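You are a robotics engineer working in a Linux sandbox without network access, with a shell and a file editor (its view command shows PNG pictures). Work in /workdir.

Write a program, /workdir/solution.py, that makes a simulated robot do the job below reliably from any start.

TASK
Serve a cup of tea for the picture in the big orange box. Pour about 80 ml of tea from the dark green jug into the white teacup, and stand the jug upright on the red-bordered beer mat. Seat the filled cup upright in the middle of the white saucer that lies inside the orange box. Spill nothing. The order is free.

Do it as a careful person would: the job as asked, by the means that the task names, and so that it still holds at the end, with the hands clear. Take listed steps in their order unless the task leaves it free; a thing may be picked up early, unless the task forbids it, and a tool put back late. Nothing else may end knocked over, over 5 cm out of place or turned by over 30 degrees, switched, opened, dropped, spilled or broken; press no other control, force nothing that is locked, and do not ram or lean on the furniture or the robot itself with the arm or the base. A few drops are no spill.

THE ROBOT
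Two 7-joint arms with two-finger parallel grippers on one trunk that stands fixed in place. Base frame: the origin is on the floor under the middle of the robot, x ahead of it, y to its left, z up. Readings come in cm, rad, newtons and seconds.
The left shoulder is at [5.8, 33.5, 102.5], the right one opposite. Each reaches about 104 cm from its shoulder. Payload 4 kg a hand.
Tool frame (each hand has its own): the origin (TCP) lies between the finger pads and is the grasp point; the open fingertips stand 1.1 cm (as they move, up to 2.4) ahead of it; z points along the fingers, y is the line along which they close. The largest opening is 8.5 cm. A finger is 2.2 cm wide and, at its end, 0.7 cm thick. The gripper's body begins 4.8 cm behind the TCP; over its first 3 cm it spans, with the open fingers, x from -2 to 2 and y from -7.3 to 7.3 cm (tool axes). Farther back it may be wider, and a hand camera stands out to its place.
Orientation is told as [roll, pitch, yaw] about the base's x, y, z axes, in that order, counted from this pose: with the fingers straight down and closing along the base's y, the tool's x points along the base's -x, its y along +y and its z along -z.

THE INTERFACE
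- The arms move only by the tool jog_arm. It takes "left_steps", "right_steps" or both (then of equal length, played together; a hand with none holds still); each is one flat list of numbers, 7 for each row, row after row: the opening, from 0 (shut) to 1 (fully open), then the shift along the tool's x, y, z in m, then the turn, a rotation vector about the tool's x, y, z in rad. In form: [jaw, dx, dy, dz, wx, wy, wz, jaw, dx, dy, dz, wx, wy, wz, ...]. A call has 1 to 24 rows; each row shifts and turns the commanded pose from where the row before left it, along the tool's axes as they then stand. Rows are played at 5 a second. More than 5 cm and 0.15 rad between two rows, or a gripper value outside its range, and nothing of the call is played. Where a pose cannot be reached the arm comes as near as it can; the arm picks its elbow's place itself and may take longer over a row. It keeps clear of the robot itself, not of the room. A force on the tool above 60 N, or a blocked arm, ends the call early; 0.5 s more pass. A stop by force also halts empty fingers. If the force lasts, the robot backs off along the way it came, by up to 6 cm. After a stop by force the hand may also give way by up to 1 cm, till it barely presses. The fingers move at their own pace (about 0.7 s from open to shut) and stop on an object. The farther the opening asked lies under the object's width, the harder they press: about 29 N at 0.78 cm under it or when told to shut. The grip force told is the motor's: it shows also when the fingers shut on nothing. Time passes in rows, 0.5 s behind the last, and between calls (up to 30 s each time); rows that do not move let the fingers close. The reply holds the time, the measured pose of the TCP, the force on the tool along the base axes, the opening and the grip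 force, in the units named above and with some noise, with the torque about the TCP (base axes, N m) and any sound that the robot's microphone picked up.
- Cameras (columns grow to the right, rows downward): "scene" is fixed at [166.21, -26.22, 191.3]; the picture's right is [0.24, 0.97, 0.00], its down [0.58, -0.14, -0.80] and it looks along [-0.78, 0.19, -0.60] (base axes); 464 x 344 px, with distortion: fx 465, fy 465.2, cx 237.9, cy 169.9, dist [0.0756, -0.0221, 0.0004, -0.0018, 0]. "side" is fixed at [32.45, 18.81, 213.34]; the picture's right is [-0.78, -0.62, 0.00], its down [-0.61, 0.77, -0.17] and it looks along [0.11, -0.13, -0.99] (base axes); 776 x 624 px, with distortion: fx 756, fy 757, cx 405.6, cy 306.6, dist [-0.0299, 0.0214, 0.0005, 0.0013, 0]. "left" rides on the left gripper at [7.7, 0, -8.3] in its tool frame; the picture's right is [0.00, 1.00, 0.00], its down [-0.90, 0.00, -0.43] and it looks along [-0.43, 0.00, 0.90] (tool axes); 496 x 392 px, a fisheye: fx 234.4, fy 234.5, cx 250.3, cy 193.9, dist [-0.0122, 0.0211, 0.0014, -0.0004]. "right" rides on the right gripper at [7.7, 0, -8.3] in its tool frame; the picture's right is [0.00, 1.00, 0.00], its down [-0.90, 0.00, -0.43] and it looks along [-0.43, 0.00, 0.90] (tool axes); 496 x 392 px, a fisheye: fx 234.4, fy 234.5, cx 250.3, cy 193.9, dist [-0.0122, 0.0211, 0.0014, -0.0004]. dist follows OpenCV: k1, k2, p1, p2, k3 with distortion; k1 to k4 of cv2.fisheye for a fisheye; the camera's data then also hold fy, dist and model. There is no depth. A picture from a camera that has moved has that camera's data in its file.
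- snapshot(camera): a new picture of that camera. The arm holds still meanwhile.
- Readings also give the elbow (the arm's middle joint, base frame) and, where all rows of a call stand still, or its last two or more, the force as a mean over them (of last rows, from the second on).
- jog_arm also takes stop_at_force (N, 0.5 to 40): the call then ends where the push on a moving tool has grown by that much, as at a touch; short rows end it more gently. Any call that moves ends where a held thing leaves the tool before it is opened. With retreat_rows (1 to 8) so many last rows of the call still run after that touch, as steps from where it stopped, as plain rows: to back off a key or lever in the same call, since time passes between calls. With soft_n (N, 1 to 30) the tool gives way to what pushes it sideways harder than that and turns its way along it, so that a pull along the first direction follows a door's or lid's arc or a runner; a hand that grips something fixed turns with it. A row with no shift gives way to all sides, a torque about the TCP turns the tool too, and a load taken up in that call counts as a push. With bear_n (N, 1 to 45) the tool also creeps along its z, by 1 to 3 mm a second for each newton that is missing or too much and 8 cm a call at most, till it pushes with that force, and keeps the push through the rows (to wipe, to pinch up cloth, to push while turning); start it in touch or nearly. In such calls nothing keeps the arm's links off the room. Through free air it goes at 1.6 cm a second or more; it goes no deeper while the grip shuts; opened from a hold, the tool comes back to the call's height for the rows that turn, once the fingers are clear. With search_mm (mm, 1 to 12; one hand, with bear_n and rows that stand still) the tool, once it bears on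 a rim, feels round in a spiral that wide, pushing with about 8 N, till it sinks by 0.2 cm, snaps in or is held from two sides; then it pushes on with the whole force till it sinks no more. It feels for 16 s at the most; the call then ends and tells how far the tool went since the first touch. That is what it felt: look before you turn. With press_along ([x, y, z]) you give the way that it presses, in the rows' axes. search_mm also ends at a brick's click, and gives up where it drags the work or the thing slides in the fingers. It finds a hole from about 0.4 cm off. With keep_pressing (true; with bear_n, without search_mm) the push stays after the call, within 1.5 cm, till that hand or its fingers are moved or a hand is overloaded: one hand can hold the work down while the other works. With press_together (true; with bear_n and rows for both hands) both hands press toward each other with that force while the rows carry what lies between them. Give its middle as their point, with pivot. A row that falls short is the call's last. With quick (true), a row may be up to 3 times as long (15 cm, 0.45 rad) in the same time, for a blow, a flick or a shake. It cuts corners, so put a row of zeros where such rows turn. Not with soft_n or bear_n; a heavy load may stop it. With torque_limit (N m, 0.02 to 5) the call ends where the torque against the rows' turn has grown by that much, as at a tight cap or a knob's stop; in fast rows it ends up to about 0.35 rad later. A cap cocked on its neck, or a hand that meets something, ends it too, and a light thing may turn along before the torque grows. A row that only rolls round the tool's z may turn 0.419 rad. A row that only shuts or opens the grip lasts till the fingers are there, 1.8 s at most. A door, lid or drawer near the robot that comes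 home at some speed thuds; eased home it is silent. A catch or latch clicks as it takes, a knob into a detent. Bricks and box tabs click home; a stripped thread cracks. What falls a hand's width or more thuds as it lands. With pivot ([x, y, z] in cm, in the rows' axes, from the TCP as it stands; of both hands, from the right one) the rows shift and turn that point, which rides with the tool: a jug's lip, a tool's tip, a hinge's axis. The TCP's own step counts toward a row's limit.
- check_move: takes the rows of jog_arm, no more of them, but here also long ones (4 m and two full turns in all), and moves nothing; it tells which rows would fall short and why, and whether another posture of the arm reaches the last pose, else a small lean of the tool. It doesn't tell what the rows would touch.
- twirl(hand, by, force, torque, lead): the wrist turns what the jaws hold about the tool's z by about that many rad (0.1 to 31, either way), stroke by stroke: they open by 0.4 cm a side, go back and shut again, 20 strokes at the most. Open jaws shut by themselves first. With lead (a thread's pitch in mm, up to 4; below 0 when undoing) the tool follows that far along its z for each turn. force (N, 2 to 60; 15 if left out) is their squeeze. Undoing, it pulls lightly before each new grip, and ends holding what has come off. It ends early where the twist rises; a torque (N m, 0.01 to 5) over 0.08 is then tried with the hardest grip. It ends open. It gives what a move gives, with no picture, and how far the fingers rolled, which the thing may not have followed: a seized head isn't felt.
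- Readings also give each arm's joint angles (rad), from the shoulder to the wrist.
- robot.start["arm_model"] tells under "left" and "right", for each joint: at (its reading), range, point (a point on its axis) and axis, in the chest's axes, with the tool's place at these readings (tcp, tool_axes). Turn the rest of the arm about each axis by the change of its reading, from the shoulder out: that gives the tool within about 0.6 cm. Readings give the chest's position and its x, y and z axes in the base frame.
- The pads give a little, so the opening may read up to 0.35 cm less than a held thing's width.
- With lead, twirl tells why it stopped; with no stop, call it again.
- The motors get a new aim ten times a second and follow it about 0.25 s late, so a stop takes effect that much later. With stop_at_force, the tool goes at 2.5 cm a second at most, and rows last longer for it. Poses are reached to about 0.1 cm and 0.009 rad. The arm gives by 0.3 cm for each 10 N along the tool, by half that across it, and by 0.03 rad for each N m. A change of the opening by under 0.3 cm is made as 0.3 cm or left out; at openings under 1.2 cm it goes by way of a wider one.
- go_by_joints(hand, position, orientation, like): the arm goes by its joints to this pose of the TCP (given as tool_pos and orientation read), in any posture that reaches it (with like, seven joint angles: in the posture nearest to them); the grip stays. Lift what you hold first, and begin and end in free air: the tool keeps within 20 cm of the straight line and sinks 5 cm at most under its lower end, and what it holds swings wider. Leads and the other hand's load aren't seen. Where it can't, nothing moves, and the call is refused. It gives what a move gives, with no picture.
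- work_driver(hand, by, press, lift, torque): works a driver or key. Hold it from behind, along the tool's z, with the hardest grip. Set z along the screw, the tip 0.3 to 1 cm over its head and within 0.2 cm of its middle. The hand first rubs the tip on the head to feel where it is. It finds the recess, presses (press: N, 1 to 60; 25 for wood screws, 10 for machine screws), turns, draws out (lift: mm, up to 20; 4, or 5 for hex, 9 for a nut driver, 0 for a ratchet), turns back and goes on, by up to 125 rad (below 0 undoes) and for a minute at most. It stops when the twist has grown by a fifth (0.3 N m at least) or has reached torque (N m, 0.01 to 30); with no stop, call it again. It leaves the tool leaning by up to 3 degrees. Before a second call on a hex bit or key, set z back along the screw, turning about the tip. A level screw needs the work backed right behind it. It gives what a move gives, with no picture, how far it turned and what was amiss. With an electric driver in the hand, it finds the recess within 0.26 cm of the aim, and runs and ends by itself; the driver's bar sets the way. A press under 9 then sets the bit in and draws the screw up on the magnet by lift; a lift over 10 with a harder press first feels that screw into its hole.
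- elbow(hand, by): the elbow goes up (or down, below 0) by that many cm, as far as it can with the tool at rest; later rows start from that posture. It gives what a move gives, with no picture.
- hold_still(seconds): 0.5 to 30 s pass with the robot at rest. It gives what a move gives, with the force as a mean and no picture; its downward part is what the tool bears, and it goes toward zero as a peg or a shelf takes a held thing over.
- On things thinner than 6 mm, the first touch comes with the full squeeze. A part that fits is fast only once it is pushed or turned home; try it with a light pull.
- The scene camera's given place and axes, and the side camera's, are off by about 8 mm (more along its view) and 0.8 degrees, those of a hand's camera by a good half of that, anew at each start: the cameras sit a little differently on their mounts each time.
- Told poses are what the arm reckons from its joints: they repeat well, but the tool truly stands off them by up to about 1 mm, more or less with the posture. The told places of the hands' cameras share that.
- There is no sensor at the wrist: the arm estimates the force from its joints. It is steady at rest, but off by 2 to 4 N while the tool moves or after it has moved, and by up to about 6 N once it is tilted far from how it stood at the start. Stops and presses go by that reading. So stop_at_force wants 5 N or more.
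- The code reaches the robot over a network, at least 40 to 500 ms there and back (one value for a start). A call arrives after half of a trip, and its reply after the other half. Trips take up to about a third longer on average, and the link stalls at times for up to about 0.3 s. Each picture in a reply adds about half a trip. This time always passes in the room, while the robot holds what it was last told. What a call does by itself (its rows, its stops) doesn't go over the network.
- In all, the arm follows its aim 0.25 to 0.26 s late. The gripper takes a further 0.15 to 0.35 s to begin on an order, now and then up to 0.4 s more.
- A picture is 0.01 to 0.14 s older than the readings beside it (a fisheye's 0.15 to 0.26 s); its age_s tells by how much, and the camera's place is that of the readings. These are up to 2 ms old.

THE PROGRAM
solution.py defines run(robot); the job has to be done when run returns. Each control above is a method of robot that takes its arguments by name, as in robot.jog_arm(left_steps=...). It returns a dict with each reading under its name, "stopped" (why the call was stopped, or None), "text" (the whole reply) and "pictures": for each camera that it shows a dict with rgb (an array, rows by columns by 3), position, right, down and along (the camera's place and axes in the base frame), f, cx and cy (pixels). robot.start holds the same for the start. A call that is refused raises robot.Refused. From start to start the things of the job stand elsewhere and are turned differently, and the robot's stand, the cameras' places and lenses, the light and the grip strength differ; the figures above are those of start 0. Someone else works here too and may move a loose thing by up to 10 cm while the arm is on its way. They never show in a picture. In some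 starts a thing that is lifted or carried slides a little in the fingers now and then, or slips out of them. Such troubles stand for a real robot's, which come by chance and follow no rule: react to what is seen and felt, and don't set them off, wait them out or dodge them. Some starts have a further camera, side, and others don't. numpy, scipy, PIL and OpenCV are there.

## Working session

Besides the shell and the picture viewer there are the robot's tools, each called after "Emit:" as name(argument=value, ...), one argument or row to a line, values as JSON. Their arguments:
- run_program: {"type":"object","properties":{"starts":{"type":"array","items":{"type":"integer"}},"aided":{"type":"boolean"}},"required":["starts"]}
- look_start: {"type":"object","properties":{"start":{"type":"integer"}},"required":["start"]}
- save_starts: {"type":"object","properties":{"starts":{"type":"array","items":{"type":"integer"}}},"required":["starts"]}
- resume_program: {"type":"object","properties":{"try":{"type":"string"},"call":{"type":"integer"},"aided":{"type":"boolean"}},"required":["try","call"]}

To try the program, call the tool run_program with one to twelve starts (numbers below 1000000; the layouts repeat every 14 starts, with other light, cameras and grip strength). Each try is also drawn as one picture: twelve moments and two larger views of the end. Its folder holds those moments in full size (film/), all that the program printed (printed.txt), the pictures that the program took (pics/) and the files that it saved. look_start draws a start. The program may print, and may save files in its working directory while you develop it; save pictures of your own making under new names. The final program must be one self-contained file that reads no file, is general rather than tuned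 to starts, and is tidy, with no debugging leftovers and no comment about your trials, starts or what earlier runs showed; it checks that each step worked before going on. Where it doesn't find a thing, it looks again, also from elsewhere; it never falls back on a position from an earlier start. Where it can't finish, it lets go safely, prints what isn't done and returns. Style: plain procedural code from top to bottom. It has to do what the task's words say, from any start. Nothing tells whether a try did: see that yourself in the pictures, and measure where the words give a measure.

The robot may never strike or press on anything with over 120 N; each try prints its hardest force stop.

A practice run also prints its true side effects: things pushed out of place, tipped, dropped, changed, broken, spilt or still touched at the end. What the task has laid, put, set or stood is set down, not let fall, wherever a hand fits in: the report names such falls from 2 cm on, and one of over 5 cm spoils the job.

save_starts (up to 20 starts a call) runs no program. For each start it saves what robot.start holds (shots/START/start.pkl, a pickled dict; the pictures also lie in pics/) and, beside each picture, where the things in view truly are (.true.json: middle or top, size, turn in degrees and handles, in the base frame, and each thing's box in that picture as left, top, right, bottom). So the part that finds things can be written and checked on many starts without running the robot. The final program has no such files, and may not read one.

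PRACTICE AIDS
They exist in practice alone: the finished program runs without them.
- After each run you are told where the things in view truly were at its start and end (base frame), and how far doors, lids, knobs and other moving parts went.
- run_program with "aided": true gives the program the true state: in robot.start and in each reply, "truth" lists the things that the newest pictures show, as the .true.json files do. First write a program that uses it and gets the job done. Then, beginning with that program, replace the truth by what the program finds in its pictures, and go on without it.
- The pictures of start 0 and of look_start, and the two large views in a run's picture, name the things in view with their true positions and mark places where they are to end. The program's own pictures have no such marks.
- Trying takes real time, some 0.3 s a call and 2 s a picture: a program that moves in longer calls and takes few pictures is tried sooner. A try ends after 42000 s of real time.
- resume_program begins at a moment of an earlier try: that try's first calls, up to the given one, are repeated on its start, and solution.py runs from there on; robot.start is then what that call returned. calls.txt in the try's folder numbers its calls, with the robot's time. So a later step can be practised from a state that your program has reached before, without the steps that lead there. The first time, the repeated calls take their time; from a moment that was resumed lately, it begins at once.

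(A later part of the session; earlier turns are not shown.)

```bash
cd /workdir && cat src/h_job.py devrun.py dv.py
```

```text
# ---------------------------------------------------------------- handling

GRIP_WIDTHS = {"jug": (6.25, 7.0), "cup": (7.5, 8.35)}


def pick(robot, world, job):
    """Take the job's thing, with a look at it on the way in, and lift it a little."""
    hand, name, grasp = job["hand"], job["thing"], job["plan"]["grasp"]
    planned = world[name]
    travel(robot, world, hand, job["plan"]["first"])
    for short, glance in ((4.5, look_round), (0.0, look)):
        glance(robot, world, hand)
        if name in world["lost"] or apart(world[name], planned) > 1.5 or abs(yaw_of(np.linalg.inv(planned) @ world[name])) > 0.25:
            raise Trouble(f"the {name} does not stand as it did")
        tool = world[name] @ grasp
        if short:
            glide(robot, world, hand, [tool @ shift(z=-STAND_OFF)])
        glide(robot, world, hand, [tool @ shift(z=-short)], step=0.5, stop_at_force=9)
    set_jaw(robot, world, hand, SHUT)
    world["held"] = {"hand": hand, "thing": name, "grasp": grasp, "width": world["width"][hand], "slid": 0.0,
                     "trail": [world["joints"][hand]]}
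    if not GRIP_WIDTHS[name][0] < world["width"][hand] < GRIP_WIDTHS[name][1]:
        raise Trouble(f"the fingers did not shut on the {name}'s body")
    look(robot, world, hand)
    glide(robot, world, hand, [shift(z=CARRY_HEIGHT) @ world["tool"][hand]], step=0.5)
    world["held"]["trail"] = [world["joints"][hand]]


def can_stand(world, pose):
    """Whether a thing that is held at this pose can be set straight down: beside the box, where the counter is known to be."""
    (x, y, z), *seen = (np.linalg.inv(world["box"]) @ [pose, world["jug"], world["cup"], world["mat"]])[:, :3, 3]
    return x > 0 and BOX_HALF + 4 < abs(y) < max(63, *np.abs(seen)[:, 1]) and z < 6


def legs_of(world, job):
    """The way from here up to the pour or the setting down, in short legs: rows of tool poses, then any postures."""
    plan, here = job["plan"], station_of(held_pose(world))
    way = plan["way"][:-3 if job["use"] == "pour" else -2 if "path" in plan else -1].copy()
    way[0] = [*here[:3], way[0, 3] + wrap(here[3] - way[0, 3]), 0.0]
    tools = pose_at(spread(way[None], 1.2, 0.05)[0]) @ world["held"]["grasp"]
    return np.array_split(tools, np.ceil(len(tools) / 8)) + list(plan.get("path", [])[1:])


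def layout(world, job):
    """What a job's plan rests on: where the other things stand, and how far the held one has slid."""
    slid = world["held"]["slid"] if world["held"] else 0.0
    return np.array([world[name] for name in THINGS if name != job["thing"]] + [shift(2 * slid)])


def carry(robot, world, job):
    """Carry the held thing on, with a look after each leg; plan anew when something has moved."""
    hand, held = job["hand"], world["held"]
    needed = {job["onto"], "cup" if job["use"] == "pour" else None}
    legs = legs_of(world, job)
    for _ in range(80):
        look_round(robot, world, hand)
        if held["slid"] > 0.8 and can_stand(world, held_pose(world)):
            raise Trouble(f"the {job['thing']} has slid in the fingers")
        if world["lost"] & needed:
            raise Trouble("no longer in sight: " + ", ".join(sorted(world["lost"])))
        moved = apart(layout(world, job), job["layout"]).max()
        if moved > 0.8:
            plan = choose(plan_job(dict(world, margin=-0.7), hand, job, plan_from_hand(world, hand, job["thing"], held["grasp"])))
            if plan:
                job.update(plan=plan, layout=layout(world, job))
                legs = legs_of(world, job)
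            elif moved > 1.6:
                raise Trouble(f"no way on with the {job['thing']}")
        if not legs:
            return
        leg = legs.pop(0)
        if leg.ndim == 1:
            swing(robot, world, hand, leg)
        else:
            glide(robot, world, hand, leg, step=2.0, turn=0.1)
        held["trail"].append(world["joints"][hand])
    raise Trouble(f"the way with the {job['thing']} does not end")


def tip_jug(robot, world, tip, pace):
    """Tip the held jug about its lip over the cup, at that pace (rad a row)."""
    held, now = world["held"], tilt_of(held_pose(world))
    tips = np.linspace(now, tip, int(abs(tip - now) / pace) + 2)[1:]
    glide(robot, world, held["hand"], pose_at(pour_station(*held["pouring"], tips)) @ held["grasp"], step=2.0, turn=0.1)


def pour(robot, world, hand):
    """Tip the jug in small steps, watching the tea rise in the cup, then right it and measure."""
    cup, tip = world["cup"], max(world["tipped"] - 0.1, np.radians(25))
    world["held"]["pouring"] = cup, yaw_of(held_pose(world))
    tip_jug(robot, world, 0.0, 0.035)
    tip_jug(robot, world, tip, 0.035)
    while True:
        view = look(robot, world, hand)
        if "cup" in world["lost"] or apart(world["cup"], cup) > 1.0:
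            raise Trouble("the cup has shifted during the pour")
        world["ml"] = tea_in_cup(view, world["cup"]) or world["ml"]
        lacking = WANTED_ML - AFTERFLOW_ML - world["ml"]
        if lacking < 3 or tip >= POUR_TIP[-1]:
            break
        step = np.clip(0.7 * lacking / ML_PER_RAD, 0.015, 0.13)
        world["tipped"] = tip = min(max(tip, world["tipped"]) + step, POUR_TIP[-1])
        tip_jug(robot, world, tip, 0.014)
        world["ml"] += ML_PER_RAD * step * (world["ml"] > 0)
        robot.hold_still(seconds=2.0)
    tip_jug(robot, world, 0.0, 0.04)
    robot.hold_still(seconds=1.0)
    world["ml"] = tea_in_cup(look(robot, world, hand), world["cup"]) or world["ml"]


def set_down(robot, world, z):
    """Lower the held thing till it stands on something at about that height, and open the fingers."""
    hand, held = world["held"]["hand"], world["held"]
    if world["width"][hand] > 4:
        lowest = shift(z=z - 0.8 - held_pose(world)[2, 3]) @ world["tool"][hand]
        for _ in range(2):
            play(robot, world, hand, between(world["tool"][hand], lowest, 0.12), stop_at_force=6)
            if held_pose(world)[2, 3] < z + 0.3:
                break
    world[held["thing"]] = upright(*held_pose(world)[:2, 3], z, yaw_of(held_pose(world)))
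    world["doubt"][held["thing"]], world["held"] = np.inf, None
    set_jaw(robot, world, hand, OPEN)


def put(robot, world, job):
    """Stand the held thing on its goal, draw the hand back and see how it stands."""
    hand, goal = job["hand"], goal_of(world, job)
    over = upright(*goal[:2], held_pose(world)[2, 3], yaw_of(held_pose(world)))
    glide(robot, world, hand, [over @ world["held"]["grasp"], upright(*goal + [0, 0, 1.2], yaw_of(over)) @ world["held"]["grasp"]],
          step=0.5)
    set_down(robot, world, goal[2])
    glide(robot, world, hand, backing_off(world["tool"][hand][None])[0, [3, -1]], step=1.0)
    world["lost"].add(job["thing"])
    look(robot, world, hand)


def do_job(robot, world, job):
    job["layout"] = layout(world, job)
    take_turn(robot, world, job["hand"])
    pick(robot, world, job)
    carry(robot, world, job)
    if job["use"] == "pour":
        for _ in range(3):
            if wants_tea(world):
                pour(robot, world, job["hand"])
        job.update(use="move", plan=dict(job["plan"], way=job["plan"]["way"][-4:]))
        carry(robot, world, job)
    put(robot, world, job)


def let_go(robot, world):
    """Stand whatever is still held where it is safe, and lift the open hand clear of the things."""
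    hand, held = world["hand"], world["held"]
    if held:
        if "pouring" in held and tilt_of(held_pose(world)) > 0.05 and world["width"][hand] > 4:
            tip_jug(robot, world, 0.0, 0.06)
        while world["width"][hand] > 4 and held["trail"] and not can_stand(world, held_pose(world)):
            swing(robot, world, hand, held["trail"].pop())
        in_box = abs((np.linalg.inv(world["box"]) @ held_pose(world))[1, 3]) < BOX_HALF
        set_down(robot, world, COUNTER_Z + (BOX_FLOOR + SAUCER_WELL) * in_box)
        world["lost"].add(held["thing"])
    rise = COUNTER_Z + CLEAR_HEIGHT + 2 - world["tool"][hand][2, 3]
    if held or rise > 1:
        glide(robot, world, hand, [shift(z=max(rise, 7.0 * bool(held))) @ world["tool"][hand]], step=0.8)


# ---------------------------------------------------------------- the whole job

def begin(robot):
    """All that is known about the robot and the room, as it is at the start."""
    world = {"arms": {hand: read_arm(robot.start, hand) for hand in HANDS}, "joints": {}, "tool": {}, "width": {},
             "jaw": dict.fromkeys(HANDS, OPEN), "hand": HANDS[0], "held": None, "ml": 0.0, "tipped": 0.0,
             "lost": {"box", *THINGS}, "doubt": {}, "fixed_cameras": sorted(set(robot.start["pictures"]) - set(HANDS)),
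             "seat": {}, "true_seat": {}}
    take_in(world, robot.start)
    for hand in HANDS:
        view = read_view(robot.start["pictures"][hand])
        world["seat"][hand] = seat = np.linalg.inv(world["tool"][hand]) @ view["eye"]
        world["true_seat"][hand] = np.linalg.inv(camera_error(dict(view, eye=seat))) @ seat
    return world


def work(robot, world):
    """Do job after job till a last look at the jug shows that nothing is left to do."""
    looked_back = False
    for _ in range(20):
        try:
            let_go(robot, world)
            if "box" in world["lost"]:
                locate_box(robot, world)
            survey(robot, world)
            if next_goal(world):
                job = next_job(world)
                print(f"The {job['hand']} hand is to {job['use']} the {job['thing']}.")
                do_job(robot, world, job)
            elif looked_back:
                return
            else:
                looked_back = True
                world["lost"].add("jug")
        except (Trouble, robot.Refused) as trouble:
            print("Trouble:", trouble)


def left_undone(world):
    def stands_on(name, base, within):
        return not world["lost"] & {name, base} and apart(world[name], world[base]) < within

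    checks = {f"the cup holds about {world['ml']:.0f} ml of tea": abs(world["ml"] - WANTED_ML) < 12,
              "the jug does not stand on the beer mat": stands_on("jug", "mat", ON_MAT),
              "the cup does not sit in the middle of the saucer": stands_on("cup", "saucer", ON_SAUCER)}
    return [fault for fault, good in checks.items() if not good]


def run(robot):
    world = begin(robot)
    work(robot, world)
    try:
        let_go(robot, world)
        if "box" in world:
            park(robot, world, world["hand"])
    except (Trouble, robot.Refused) as trouble:
        print("Trouble:", trouble)
    faults = left_undone(world)
    print("Not done: " + "; ".join(faults) if faults else f"Done, with about {world['ml']:.0f} ml of tea in the cup.")


import pickle,sys,time,traceback,builtins
np.set_printoptions(precision=2,suppress=True,linewidth=200)
LOG=[];TRUE={};WORLD=[None];T0=time.time()
def true_things(T):
    w={}
    for n,k,o in (('water jug','jug',1.65),('teacup','cup',1.7),('beer mat','mat',0),('saucer','saucer',0)):
        if n not in T: continue
        t=T[n];a=np.radians(t['yaw']);w[k]=upright(t['centre'][0]-o*np.cos(a),t['centre'][1]-o*np.sin(a),t['foot_top_z'][0],a)
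    return w
def state(w):
    if w is None: return {}
    return {k:(dict(v) if isinstance(v,dict) else set(v) if isinstance(v,set) else v) for k,v in w.items() if k not in ('arms','box_views','finger_views','watch')}
class Spy:
    def __init__(s,robot): s.r=robot;s.start=robot.start;s.Refused=robot.Refused;s.note('start','',{},robot.start,{})
    def note(s,n,tag,k,r,w):
        LOG.append((n,tag,k,r,w))
        for t in r.get('truth') or []: TRUE[t['name']]=t
        extra=[l for l in r['text'].split('\n') if not l.startswith(('left_','right_','chest','time','left joints allow','right joints allow'))]
        if n in('jog_arm','go_by_joints') and (extra or r['stopped']) and not (r['stopped'] and 'set_down' in tag and 'force' in r['stopped']): print('   [%d %s]'%(len(LOG)-1,tag),'; '.join(x[:70] for x in extra))
    def __getattr__(s,n):
        def f(**k):
            fr=sys._getframe(1);tags=[]
            while fr and fr.f_code.co_name!='run': tags.append(fr.f_code.co_name);fr=fr.f_back
            tag='/'.join(t for t in tags[::-1] if t not in ('hand_view','look','play','glide','do_job','main_run','work'));w=state(WORLD[0])
            try: r=getattr(s.r,n)(**k)
            except s.Refused as e:
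                print('   REFUSED [%d]'%len(LOG),tag,str(e)[:80],w['joints'][w['hand']],np.array(k.get('like',[])));raise
            s.note(n,tag,k,r,w);return r
        return f
main_run=run;_begin=begin
def begin(robot): WORLD[0]=_begin(robot);return WORLD[0]
def run(robot):
    try: main_run(Spy(robot))
    except Exception: traceback.print_exc(file=sys.stdout)
    finally:
        LOG.append(('end','',{},{},state(WORLD[0])));[pickle.dump(LOG[k:k+100],open('log%02d.pkl'%(k//100),'wb')) for k in range(0,len(LOG),100)]
        print('calls',len(LOG),'pics',sum(l[0]=='snapshot' for l in LOG),'real %.0f'%(time.time()-T0))
# dev helpers for vision
import glob
for f in sorted(glob.glob('src/[a-y]_*.py')): exec(open(f).read())
exec(open('devlib.py').read())
from mont import mont
def getlog(run): return sum([pickle.load(open(f,'rb')) for f in sorted(glob.glob(f'runs/{run}/log*.pkl'))],[])
def tool_of(r,h):
    t=shift(*r[h+'_tool_pos']);t[:3,:3]=Rotation.from_euler('xyz',r[h+'_orientation']).as_matrix();return t@FINGERS_DOWN
def snaps(run):
    "(index,tag,camera,picture,last readings,truth dict)"
    L=getlog(run);T={};out=[];R={}
    for i,(n,t,k,r) in enumerate(L):
        if 'left_tool_pos' in r or 'right_tool_pos' in r: R={**R,**{a:b for a,b in r.items() if a!='pictures'}}
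        T={**T,**{x['name']:x for x in r.get('truth') or []}}
        for c,p in (r.get('pictures') or {}).items(): out.append((i,t or n,c,p,R,T))
    return out
def draw(pic,view,items,z=1,gamma=0.7):
    im=cv2.resize((((pic['rgb'][...,::-1]/255.)**gamma)*255).astype(np.uint8),None,fx=z,fy=z,interpolation=cv2.INTER_CUBIC)
    for cues,pose,col in items:
        for (P,_),*_ in cues:
            u,v=project(view,apply(np.linalg.inv(view['eye'])@pose,P))
            for a,b in zip(u,v): cv2.circle(im,(int(((a+.5)*z-.5)*8),int(((b+.5)*z-.5)*8)),6,col,-1,cv2.LINE_AA,3)
    return im
def calib(S,h):
    vs=[]
    for i,t,c,p,R,T in S:
        if c==h and R[h+'_width']>8.4 and not t.endswith((' at','open','near')):
            v=read_view(p);v['eye']=np.linalg.inv(tool_of(R,h))@v['eye'];vs.append(v)
    return camera_error(vs[-5:]),vs
def cview(x,E):
    i,t,c,p,R,T=x;v=read_view(p)
    if c in HANDS: v['eye']=tool_of(R,c)@np.linalg.inv(E[c])@np.linalg.inv(tool_of(R,c))@v['eye']
    return v
def rect(v,P,z,half,px=400,g=0.6):
    a=np.linspace(-half,half,px);X=np.stack(np.broadcast_arrays(a[None],-a[:,None],z),-1)
    col=np.exp(colour_at(v,apply(np.linalg.inv(v['eye'])@P,X)))-10
    im=np.ascontiguousarray((np.clip(np.nan_to_num(col)/255,0,1)**g*255).astype(np.uint8)[...,::-1])
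    for x in range(-int(half),int(half)+1):
        for y in range(-int(half),int(half)+1):
            cv2.circle(im,(round((x+half)/(2*half)*(px-1)),round((y+half)/(2*half)*(px-1))),2 if x*y==0 else 1,(255,255,0),-1)
    return im
def robot_balls(d,arms):
    B=[arms['left']['trunk']]
    for h in HANDS:
        _,pts,_=forward(arms[h],np.array(d[h+'_joint angles'])[None])
        B+=[np.c_[link_centres(pts)[0],ARM_BALLS[:,3]],np.c_[apply(tool_of(d,h),HAND_BALLS[:,:3]),HAND_BALLS[:,3]]]
    return np.concatenate(B)
def load(run):
    "snapshots: (index,tag,view corrected anew,picture,world before,world after,true things)"
    L=getlog(run);T={};out=[];w0=begin(type('R',(),{'start':L[0][3]}))
    for i,(n,tag,k,r,w) in enumerate(L[:-1]):
        T.update({x['name']:x for x in r.get('truth') or []})
        if n=='snapshot':
            c=k['camera'];p=r['pictures'][c];v=read_view(p);a=L[i+1][4];v['cam']=c;v['fresh']=set(true_things({x['name']:x for x in r.get('truth') or []}))
            if c in HANDS: v['eye']=v['eye']@np.linalg.inv(w0['seat'][c])@w0['true_seat'][c]
            out.append((i,tag,v,p,dict(w,arms=w0['arms']),dict(a,arms=w0['arms']),true_things(T)))
    return out
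```

```bash
cd /workdir && cat src/c_plan.py
```

```text
# ---------------------------------------------------------------- planning
# A station of a carried thing is (x, y, z, yaw, tip): where its foot would stand if it were not
# tipped, and how far it is tipped about the jug's lip. Plans are a dict of arrays, a row for each.

STAND_OFF = 10.0
CLEAR_HEIGHT = 11.0
PLENTY = 4.0
# The lip while pouring: at each tip, how far it is short of the cup's middle and over its rim.
POUR_TIP = np.radians([0, 15, 30, 50, 70, 86])
POUR_SHORT = [5.6, 3.6, 2.0, 1.6, 1.5, 1.5]
POUR_OVER = [3.85, 4.3, 4.0, 2.9, 2.2, 2.0]
ML_PER_RAD = 230.0
# The cup's way from beside the box into it, in the box's frame.
ROUND_THE_EDGE = np.array([(1.0, 11), (-7.8, 4), (-7.8, -5), (-1.0, -14)]) + [0, BOX_HALF]
SERVE_HEIGHT = BOX_FLOOR + SAUCER_HEIGHT + CARRY_HEIGHT


def station_of(pose):
    return np.array([*pose[:3, 3], yaw_of(pose), 0.0])


def pose_at(station):
    x, y, z, yaw, tip = np.moveaxis(station, -1, 0)
    return upright(x, y, z, yaw) @ shift(*JUG_LIP) @ spin(1, -tip) @ shift(*-JUG_LIP)


def stations(x, y, z, yaw, tip=0.0):
    return np.stack(np.broadcast_arrays(x, y, z, yaw, tip), -1)


def pour_station(cup, yaw, tip):
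    back = np.interp(tip, POUR_TIP, POUR_SHORT) - JUG_LIP[0]
    height = cup[2, 3] + CUP_HEIGHT + np.interp(tip, POUR_TIP, POUR_OVER) - JUG_LIP[2]
    return stations(cup[0, 3] + back * np.cos(yaw), cup[1, 3] + back * np.sin(yaw), height, yaw, tip)


def grasps(name, use):
    """Tool poses in the thing's frame, and what each costs. The fingers keep off handle and spout."""
    if name == "cup":
        choices = [(heading, lean, 3.9, 0.3 + 0.008 * lean, abs(lean - 50) / 50)
                   for lean, ahead, behind in ((15, 60, 135), (32, 60, 150), (44, 60, 165), (58, 60, 999))
                   for heading in range(-180, 180, 15) if abs(heading) <= ahead or abs(heading) >= behind]
    else:
        choices = [(180 + off, lean, height, 0.0, abs(off) / 40 + abs(lean - 33) / 20)
                   for lean, height in ((27, 5.4), (33, 5.6), (38, 5.9)) for off in (-24, -12, 0, 12, 24)]
        if use != "pour":
            choices += [(180 + off, 12, 5.4, 0.0, 0.5) for off in (-30, 0, 30)]
            choices += [(off, lean, 5.6 - lean / 80, min(lean / 50, 0.6), 0.8) for lean in (10, 30, 45) for off in range(-45, 46, 15)]
    heading, lean, height, back, cost = np.transpose(choices)
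    return shift(z=height) @ leaning_hand(np.radians(heading), np.radians(lean)) @ shift(z=-back), cost


def rows_of(plans, rows):
    return {key: value[rows] for key, value in plans.items()}


def merit(plans):
    return plans["room"] - plans["cost"]


def best_of(plans, count):
    """The best plans, but no more than a few of those that differ only in the arm's posture."""
    plans = rows_of(plans, np.argsort(-merit(plans)))
    kind = np.c_[plans["grasp"][:, :3, 2], plans["way"][:, -1]].round(2)
    seen, rank = {}, []
    for key in map(tuple, kind):
        seen[key] = seen.get(key, 0) + 1
        rank.append(seen[key])
    return rows_of(plans, np.argsort(np.array(rank) * 1.0 - merit(plans))[:count])


def follow(world, hand, plans, tools, touching, held=False):
    """Move each plan's arm through its row of tool poses; keep the plans that have room all the way."""
    things = tools @ np.linalg.inv(plans["grasp"])[:, None] if held else None
    plans = dict(plans, room=np.minimum(plans["room"], hand_room(world, tools, touching, things).min(1)),
                 row=np.arange(len(tools)))
    for step in range(tools.shape[1]):
        plans = rows_of(plans, plans["room"] > world["margin"])
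        goal, joints = tools[plans["row"], step], plans["joints"]
        for _ in range(2):
            joints = joints + joint_step(world["arms"][hand], joints, goal)
        room, tool = arm_room(world, hand, joints)
        jump = np.abs(joints - plans["joints"]).max(1)
        plans["room"] = np.minimum(np.minimum(plans["room"], room), np.minimum(12 - 20 * jump, 10 - 20 * miss(tool, goal)))
        plans["joints"] = joints
    del plans["row"]
    return rows_of(plans, plans["room"] > world["margin"])


def spread(way, step=3.0, turn=0.16):
    """Stations in small steps along rows of ways, the first station left out."""
    parts = []
    for k in range(way.shape[1] - 1):
        leg = way[:, k + 1] - way[:, k]
        size = np.maximum(np.linalg.norm(leg[:, :3], axis=1) / step, np.abs(leg[:, 3:]).max(1) / turn)
        count = int(np.ceil(size.max(initial=1)))
        parts.append(way[:, k, None] + leg[:, None] * (np.arange(1, count + 1) / count)[:, None])
    return np.concatenate(parts, 1)


def carry_on(world, hand, name, plans, way):
    """Lengthen each plan by its row of further stations."""
    tools = pose_at(spread(np.concatenate([plans["way"][:, -1:], way], 1))) @ plans["grasp"][:, None]
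    return follow(world, hand, dict(plans, way=np.concatenate([plans["way"], way], 1)), tools, name, True)


def carry_low(world, hand, name, plans, goal):
    """Lengthen each plan by a level way to its goal station, round whatever stands between."""
    here = plans["way"][:, -1]
    across = (goal - here)[:, [1, 0]] * [1, -1]
    across /= np.linalg.norm(across, axis=1, keepdims=True) + 1e-6
    best, via = np.full(len(here), -np.inf), (here + goal) / 2
    for aside in (0, 6, -6, 12, -12, 19, -19):
        rows = np.flatnonzero(best < PLENTY - abs(aside) / 6)
        trial = (here + goal)[rows] / 2 + np.pad(aside * across[rows], ((0, 0), (0, 3)))
        things = pose_at(spread(np.stack([here[rows], trial, goal[rows]], 1), 4.0, 0.4))
        room = hand_room(world, things @ plans["grasp"][rows, None], name, things).min(1)
        off_counter = np.maximum(-apply(np.linalg.inv(world["box"]), trial[:, :3])[:, 0], 0)
        score = np.minimum(room, PLENTY) - abs(aside) / 6 - off_counter / 3 - 100 * (room < world["margin"])
        via[rows[score > best[rows]]] = trial[score > best[rows]]
        best[rows] = np.maximum(best[rows], score)
    length = np.linalg.norm((via - here)[:, :2], axis=1) + np.linalg.norm((goal - via)[:, :2], axis=1)
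    plans = dict(plans, cost=plans["cost"] + length / 60 + np.abs(goal - here)[:, 3] / 4)
    return carry_on(world, hand, name, rows_of(plans, best > -50), np.stack([via, goal], 1)[best > -50])


def with_turns(plans, step=0.3, count=12):
    """Each plan once for every yaw that the thing may be turned to, and those yaws."""
    turns = np.arange(-count, count + 1) * step
    plans = rows_of(plans, np.repeat(np.arange(len(plans["room"])), len(turns)))
    return plans, plans["way"][:, -1, 3] + np.resize(turns, len(plans["room"]))


def backing_off(tools):
    """Rows of poses in which the hand draws back along its fingers, then rises over the height of the things."""
    back = tools[:, None] @ shift(z=-np.linspace(0, STAND_OFF, 5)[1:])
    rise = np.maximum(COUNTER_Z + CLEAR_HEIGHT + 2.5 - back[:, -1:, 2, 3], 0)
    return np.concatenate([back, shift(z=rise * [0.5, 1.0]) @ back[:, -1:]], 1)


def plan_pick(world, hand, name, use):
    """Ways to take the thing and lift it a little; "first" is the posture at the stand-off."""
    choices, cost = grasps(name, use)
    tools = world[name] @ choices
    which, joints = postures(world["arms"][hand], tools, world["joints"][hand])
    plans = {"grasp": choices[which], "cost": cost[which], "joints": joints, "taking": joints,
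             "room": np.full(len(which), PLENTY), "way": np.tile(station_of(world[name]), (len(which), 1, 1))}
    plans = follow(world, hand, plans, backing_off(tools[which]), name)
    plans["first"], plans["joints"] = plans["joints"], plans.pop("taking")
    plans["cost"] = plans["cost"] + np.abs(plans["first"] - world["joints"][hand]).max(1) / 8
    plans = carry_on(world, hand, name, plans, plans["way"] + [0, 0, CARRY_HEIGHT, 0, 0])
    return dict(plans, way=plans["way"][:, 1:])


def plan_from_hand(world, hand, name, grasp):
    """The one plan that begins with the thing as it is held now."""
    here = station_of(world["tool"][hand] @ np.linalg.inv(grasp))
    return {"grasp": grasp[None], "cost": np.zeros(1), "joints": world["joints"][hand][None],
            "room": np.full(1, PLENTY), "way": here[None, None]}


def plan_pour(world, hand, plans):
    """Go on to the cup, tip the jug over it as far as may be needed, and right it again."""
    plans, yaw = with_turns(plans)
    plans = best_of(carry_low(world, hand, "jug", plans, pour_station(world["cup"], yaw, 0.0)), 400)
    plans["righted"] = plans["joints"]
    plans = carry_on(world, hand, "jug", plans, pour_station(world["cup"], plans["way"][:, -1, 3, None], POUR_TIP[1:]))
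    plans["joints"], plans["way"] = plans.pop("righted"), plans["way"][:, :1 - len(POUR_TIP)]
    return plans


def plan_release(world, hand, name, plans, z):
    """Go on down to that height, let go and back off."""
    down = plans["way"][:, -1:].copy()
    down[..., 2] = z
    plans = carry_on(world, hand, name, plans, down)
    return follow(world, hand, plans, backing_off(pose_at(plans["way"][:, -1]) @ plans["grasp"]), name)


def plan_put(world, hand, name, plans, place, turned=None):
    """Go on to a place (x, y, z) on the counter and stand the thing there, turned any way unless a yaw is given."""
    plans, yaw = with_turns(plans)
    if turned is not None:
        near = np.abs(wrap(yaw - turned)) < 0.2
        plans, yaw = rows_of(plans, near), (yaw + wrap(turned - yaw))[near]
    plans = carry_low(world, hand, name, plans, stations(place[0], place[1], place[2] + CARRY_HEIGHT, yaw))
    return plan_release(world, hand, name, plans, place[2])


def plan_seat(world, hand, plans, seat, corners=()):
    """Go on by these corners to the seat, turning the cup on each leg as needed, and let go there."""
    for corner in [*corners, seat[:2]]:
        plans, yaw = with_turns(best_of(plans, 100), 0.3, 2)
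        plans["cost"] = plans["cost"] + np.abs(yaw - plans["way"][:, -1, 3]) / 3
        plans = carry_on(world, hand, "cup", plans, stations(*corner, COUNTER_Z + SERVE_HEIGHT, yaw)[:, None])
    return plan_release(world, hand, "cup", plans, seat[2])


def levelled(arm, paths, grasp, places=None):
    """The postures near these paths in which the held thing stands upright, at those places if any are given."""
    joints, grasp = paths.reshape(-1, 7), grasp.repeat(paths.shape[1], 0)
    for _ in range(2 if places is None else 6):
        thing = forward(arm, joints)[0] @ np.linalg.inv(grasp)
        goal = upright(*(thing[:, :3, 3] if places is None else places.reshape(-1, 3)).T, yaw_of(thing)) @ grasp
        joints = joints + np.clip(joint_step(arm, joints, goal, 3e-3), -0.4, 0.4)
    return joints.reshape(paths.shape)


def path_room(world, hand, paths, grasp):
    """Spare room along paths of the joints on which the cup is carried upright."""
    joints = (paths[:, :-1, None] + np.diff(paths, axis=1)[:, :, None] * [[1 / 3], [2 / 3], [1]]).reshape(-1, 7)
    room, tool = arm_room(world, hand, joints)
    cup = tool @ np.linalg.inv(grasp).repeat(len(joints) // len(paths), 0)
    room = np.minimum(room, hand_room(world, tool, "cup", cup))
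    room = np.minimum(room, np.minimum(5 - 25 * tilt_of(cup), cup[:, 2, 3] - COUNTER_Z - SERVE_HEIGHT + 2))
    places = cup[:, :3, 3].reshape(len(paths), -1, 3)
    strides = np.linalg.norm(np.diff(places, axis=1, prepend=places[:, :1]), axis=2)
    return np.minimum(room.reshape(len(paths), -1), 14 - 2 * strides)


def plan_detour(world, hand, plans, seat, side):
    """Go on to the seat by the joints, past the robot's own body. Straight paths are bent till one has room."""
    if not len(plans["room"]):
        return plans
    arm, count = world["arms"][hand], 400
    kinds, kind = np.unique(plans["grasp"], axis=0, return_inverse=True)
    over = stations(*seat[:2], COUNTER_Z + SERVE_HEIGHT, CHANCE.uniform(-np.pi, np.pi, 600))
    which, joints = postures(arm, pose_at(over) @ kinds[np.arange(600) % len(kinds)], world["joints"][hand], 4)
    ends = {"grasp": kinds[which % len(kinds)], "kind": which % len(kinds), "joints": joints, "over": joints,
            "way": over[which, None], "room": np.full(len(which), PLENTY)}
    ends = plan_release(world, hand, "cup", ends, seat[2])
    first, last = np.nonzero(kind.reshape(-1, 1) == ends["kind"])
    length = np.linalg.norm(plans["joints"][first] - ends["over"][last], axis=1)
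    pairs = np.argsort(length * CHANCE.uniform(1, 2, len(length)))[:count]
    plans, ends = rows_of(plans, first[pairs]), rows_of(ends, last[pairs])
    if not len(pairs):
        return plans
    part = np.linspace(0, 1, 11)[:, None]
    plans.update(path=plans["joints"][:, None] + (ends["over"] - plans["joints"])[:, None] * part,
                 way=np.concatenate([plans["way"], ends["way"]], 1), room=np.minimum(plans["room"], ends["room"]),
                 cost=plans["cost"] + 3, rating=np.full(len(pairs), -np.inf), least=np.zeros(len(pairs)))
    here, edge = plans["way"][0, -3, :3], apply(world["box"], np.array([[-9.0, side * BOX_HALF, SERVE_HEIGHT]]))[0]
    there = ends["way"][0, 0, :3]
    bulge = edge - (here + there) / 2 + CHANCE.uniform(0, 30, (len(pairs), 1, 1)) * [0, 0, 1]
    places = here + (there - here) * part + 4 * part * (1 - part) * bulge
    plans["path"][:, 1:-1] = levelled(arm, plans["path"], plans["grasp"], places)[:, 1:-1]
    for turn in range(64):
        size = (len(plans["room"]), 1, 1)
        window = np.exp(-((part - CHANCE.uniform(0, 1, size)) / CHANCE.uniform(0.1, 0.5, size)) ** 2)
        trial = plans["path"] + window * CHANCE.normal(size=size[:2] + (7,)) * CHANCE.uniform(0.02, 0.3, size)
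        trial[:, 1:-1] = levelled(arm, 0.8 * trial[:, 1:-1] + 0.1 * (trial[:, :-2] + trial[:, 2:]), plans["grasp"])
        trial[:, ::10] = plans["path"][:, ::10]
        room = path_room(world, hand, trial, plans["grasp"])
        rating = np.minimum(room - 2, 0).sum(1) + room.min(1) - np.square(np.diff(trial, axis=1)).sum((1, 2))
        better = rating > plans["rating"]
        for key, value in (("path", trial), ("rating", rating), ("least", room.min(1))):
            plans[key][better] = value[better]
        if turn % 8 == 7:
            plans = rows_of(plans, np.resize(np.argsort(-plans["rating"])[:max(count >> 2 + turn // 8, 4)], 160))
    plans["room"] = np.minimum(plans["room"], plans["least"])
    return rows_of(plans, plans["room"] > world["margin"])


def plan_serve(world, hand, plans, seat):
    """Go on round the box's front edge, low if there is room for that, and seat the cup."""
    if not len(plans["room"]):
        return plans
    here = plans["way"][0, -1]
    x, y, z = apply(np.linalg.inv(world["box"]), here[None, :3])[0]
    corners = apply(world["box"], np.c_[ROUND_THE_EDGE * [1, np.sign(y)], np.zeros(4)])[:, :2]
    if x > 0 and abs(y) > BOX_HALF and z < SERVE_HEIGHT:
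        turned, yaw = with_turns(best_of(plans, 60), 0.3, 9)
        turned = carry_low(world, hand, "cup", turned, stations(*corners[0], here[2], yaw))
        served = plan_seat(world, hand, turned, seat, corners)
    else:
        ahead = (ROUND_THE_EDGE[:, 1] < abs(y) - 1) & (x < 0)
        served = plan_seat(world, hand, plans, seat, [here[:2], *corners[ahead]])
    if len(served["room"]):
        return served
    raised = plans["way"][:, -1:].copy()
    raised[..., 2] = max(here[2], COUNTER_Z + SERVE_HEIGHT)
    return plan_detour(world, hand, carry_on(world, hand, "cup", plans, raised), seat, np.sign(y))


def goal_of(world, job):
    """Where (x, y, z) the foot of the job's thing is to stand."""
    if job["onto"] is None:
        return job["place"]
    return world[job["onto"]][:3, 3] + [0, 0, MAT_HEIGHT if job["onto"] == "mat" else SAUCER_WELL]


def plan_job(world, hand, job, plans):
    """Go on from the lifted thing to the end of the job."""
    if job["use"] == "serve":
        return plan_serve(world, hand, plans, goal_of(world, job))
    plans = best_of(plans, 60)
    if job["use"] == "pour":
        plans = best_of(plan_pour(world, hand, plans), 40)
    return plan_put(world, hand, job["thing"], plans, goal_of(world, job), job.get("yaw"))


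def choose(plans):
    """The best of the plans, or None."""
    return rows_of(plans, np.argmax(merit(plans))) if len(plans["room"]) else None


def wants_tea(world):
    return world["ml"] < ENOUGH_ML and world["tipped"] < POUR_TIP[-1]


def next_goal(world):
    """What is to be done next, or None."""
    if wants_tea(world):
        return {"thing": "jug", "use": "pour", "onto": "mat"}
    if apart(world["jug"], world["mat"]) > ON_MAT:
        return {"thing": "jug", "use": "move", "onto": "mat"}
    if apart(world["cup"], world["saucer"]) > ON_SAUCER:
        return {"thing": "cup", "use": "serve", "onto": "saucer"}
    return None


def parking(world, hand):
    """A folded posture that is swung away from the counter, the trunk and the other arm."""
    joints = np.array([(turn, -0.2, 0.0, 1.55, 0.0, 1.75, 0.0) for turn in np.linspace(-2.8, 2.8, 57)])
    room, tool = arm_room(dict(world, joints={}), hand, joints)
    behind = -apply(np.linalg.inv(world["box"]), tool[:, :3, 3])[:, 0]
    outward = tool[:, 1, 3] * np.sign(world["arms"][hand]["points"][0, 1])
    return joints[np.argmax(behind + 0.8 * outward - 100 * (np.minimum(room, hand_room(world, tool)) < 2))]


def left_to(world, hand):
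    """The world as it will be once the other arm is parked."""
    return dict(world, joints={hand: world["joints"][hand], other(hand): parking(world, other(hand))})


def with_hand(world, job):
    """The job with the hand that does it best and that hand's plan, or None."""
    found = []
    for hand in HANDS:
        free = left_to(world, hand)
        plan = choose(plan_job(free, hand, job, plan_pick(free, hand, job["thing"], job["use"])))
        found += [dict(job, hand=hand, plan=plan)] if plan else []
    return max(found, key=lambda option: merit(option["plan"]), default=None)


def direct_job(world):
    """A job that meets the next goal. If the hand that pours cannot reach the mat, it puts the jug back."""
    goal = next_goal(world)
    job = with_hand(world, goal)
    if job is None and goal["use"] == "pour":
        return with_hand(world, dict(goal, onto=None, place=world["jug"][:3, 3]))
    return job


def rearrangements(world):
    """Jobs that stand the cup or the jug on a free spot near by, the nearest spots first."""
    side = np.sign((np.linalg.inv(world["box"]) @ world["jug"])[1, 3])
    spots = world["box"] @ shift(*(np.array(list(itertools.product((4, 12, 20), range(40, 73, 8)))) * [1, side]).T)
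    free = {hand: left_to(world, hand) for hand in HANDS}
    picks = {(name, hand): best_of(plan_pick(free[hand], hand, name, "move"), 30) for name in BALLS for hand in HANDS}
    options = [(apart(spot, world[name]) + 8 * (name == "jug"), name, spot) for name, beside in (("cup", "jug"), ("jug", "cup"))
               for spot in spots if min(apart(spot, world[beside]) - 3, apart(spot, world["mat"])) > 11]
    for _, name, spot in sorted(options, key=lambda option: option[0]):
        job = {"thing": name, "use": "move", "onto": None, "place": spot[:3, 3]}
        for hand in HANDS:
            plans = plan_put(free[hand], hand, name, picks[name, hand], job["place"])
            for _ in range(1 if name == "cup" else 4):
                plan = choose(plans)
                if plan:
                    yield dict(job, hand=hand, plan=plan, yaw=plan["way"][-1, 3])
                    plans = rows_of(plans, np.abs(wrap(plans["way"][:, -1, 3] - plan["way"][-1, 3])) > 0.8)


def next_job(world):
    """The job to do now: straight for the next goal, else one that makes that possible with room to spare."""
    for margin in (0.6, 0.0):
        job = direct_job(dict(world, margin=margin))
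        if job:
            return job
        for job in rearrangements(dict(world, margin=margin)):
            if direct_job({**world, "margin": 2 * margin, job["thing"]: pose_at(job["plan"]["way"][-1])}):
                return job
    world["lost"] |= {"jug", "cup"}
    raise Trouble(f"the arms find no way to handle the {next_goal(world)['thing']}")


def plan_vantage(world, hand, target, leans, distance):
    """Postures from which the hand's camera sees the target past the box, and how good each is."""
    heading, lean = (np.radians(values.ravel()) for values in np.meshgrid(np.arange(0, 360, 20), leans))
    tools = shift(*target) @ leaning_hand(heading, lean) @ shift(z=-distance)
    clear = np.flatnonzero(line_of_sight(world, (tools @ world["seat"][hand])[:, :3, 3], target + [0, 0, 4]) > 4)
    which, joints = postures(world["arms"][hand], tools[clear], world["joints"][hand])
    room, tool = arm_room(world, hand, joints)
    room = np.minimum(room, hand_room(world, tool))
    cost = np.abs(joints - world["joints"][hand]).max(1) / 2 + 4 * np.abs(lean[clear][which] - np.radians(leans[0]))
    return joints[room > 1.5], (np.minimum(room, 5) - cost)[room > 1.5]


def joint_route(world, hand, goal, spare=0.5):
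    """Postures through which the empty hand gets to the goal posture in straight lines of its joints."""
    arm, start = world["arms"][hand], world["joints"][hand]

    def room_at(joints):
        room, tool = arm_room(world, hand, joints)
        lowest = (apply(tool, HAND_BALLS[:, :3])[..., 2] - HAND_BALLS[:, 3]).min(1)
        return np.minimum(np.minimum(room, hand_room(world, tool) / 2 - 1.0), lowest - COUNTER_Z - CLEAR_HEIGHT + 1)

    def is_clear(a, b):
        part = np.linspace(0, 1, int(np.abs(b - a).max() / 0.025) + 2)[:, None]
        joints = a + (b - a) * part
        needed = np.minimum(spare, np.min([room - 0.3 + 5 * np.abs(joints - end).max(1) for end, room in ends], 0))
        return (room_at(joints) >= needed).all()

    ends = [(end, room_at(end[None])[0]) for end in (start, goal)]
    if is_clear(start, goal):
        return [goal]
    for count in (300, 1200):
        nodes = start + (goal - start) * CHANCE.uniform(-0.1, 1.1, (count, 1)).clip(0, 1)
        nodes = np.clip(nodes + CHANCE.normal(size=(count, 7)) * CHANCE.uniform(0.1, 0.9, (count, 1)),
                        arm["low"] + 0.15, arm["high"] - 0.15)
        nodes = np.r_[[start, goal], nodes[room_at(nodes) > spare + 0.5][:count // 3]]
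        lengths = np.linalg.norm((nodes[:, None] - nodes) * [1.5, 1.5, 1, 1, 0.7, 0.7, 0.5], axis=2) ** 1.2 + 0.3
        clear = set()
        for _ in range(count * 2):
            before = dijkstra(lengths, indices=1, return_predecessors=True)[1]
            route = [0]
            while route[-1] > 1 or len(route) == 1:
                route.append(before[route[-1]])
            if route[-1] < 0:
                break
            for a, b in zip(route, route[1:]):
                if (a, b) not in clear and not is_clear(nodes[a], nodes[b]):
                    lengths[a, b] = lengths[b, a] = 0
                    break
                clear.add((a, b))
            else:
                return list(nodes[route[1:]])
    return None
```

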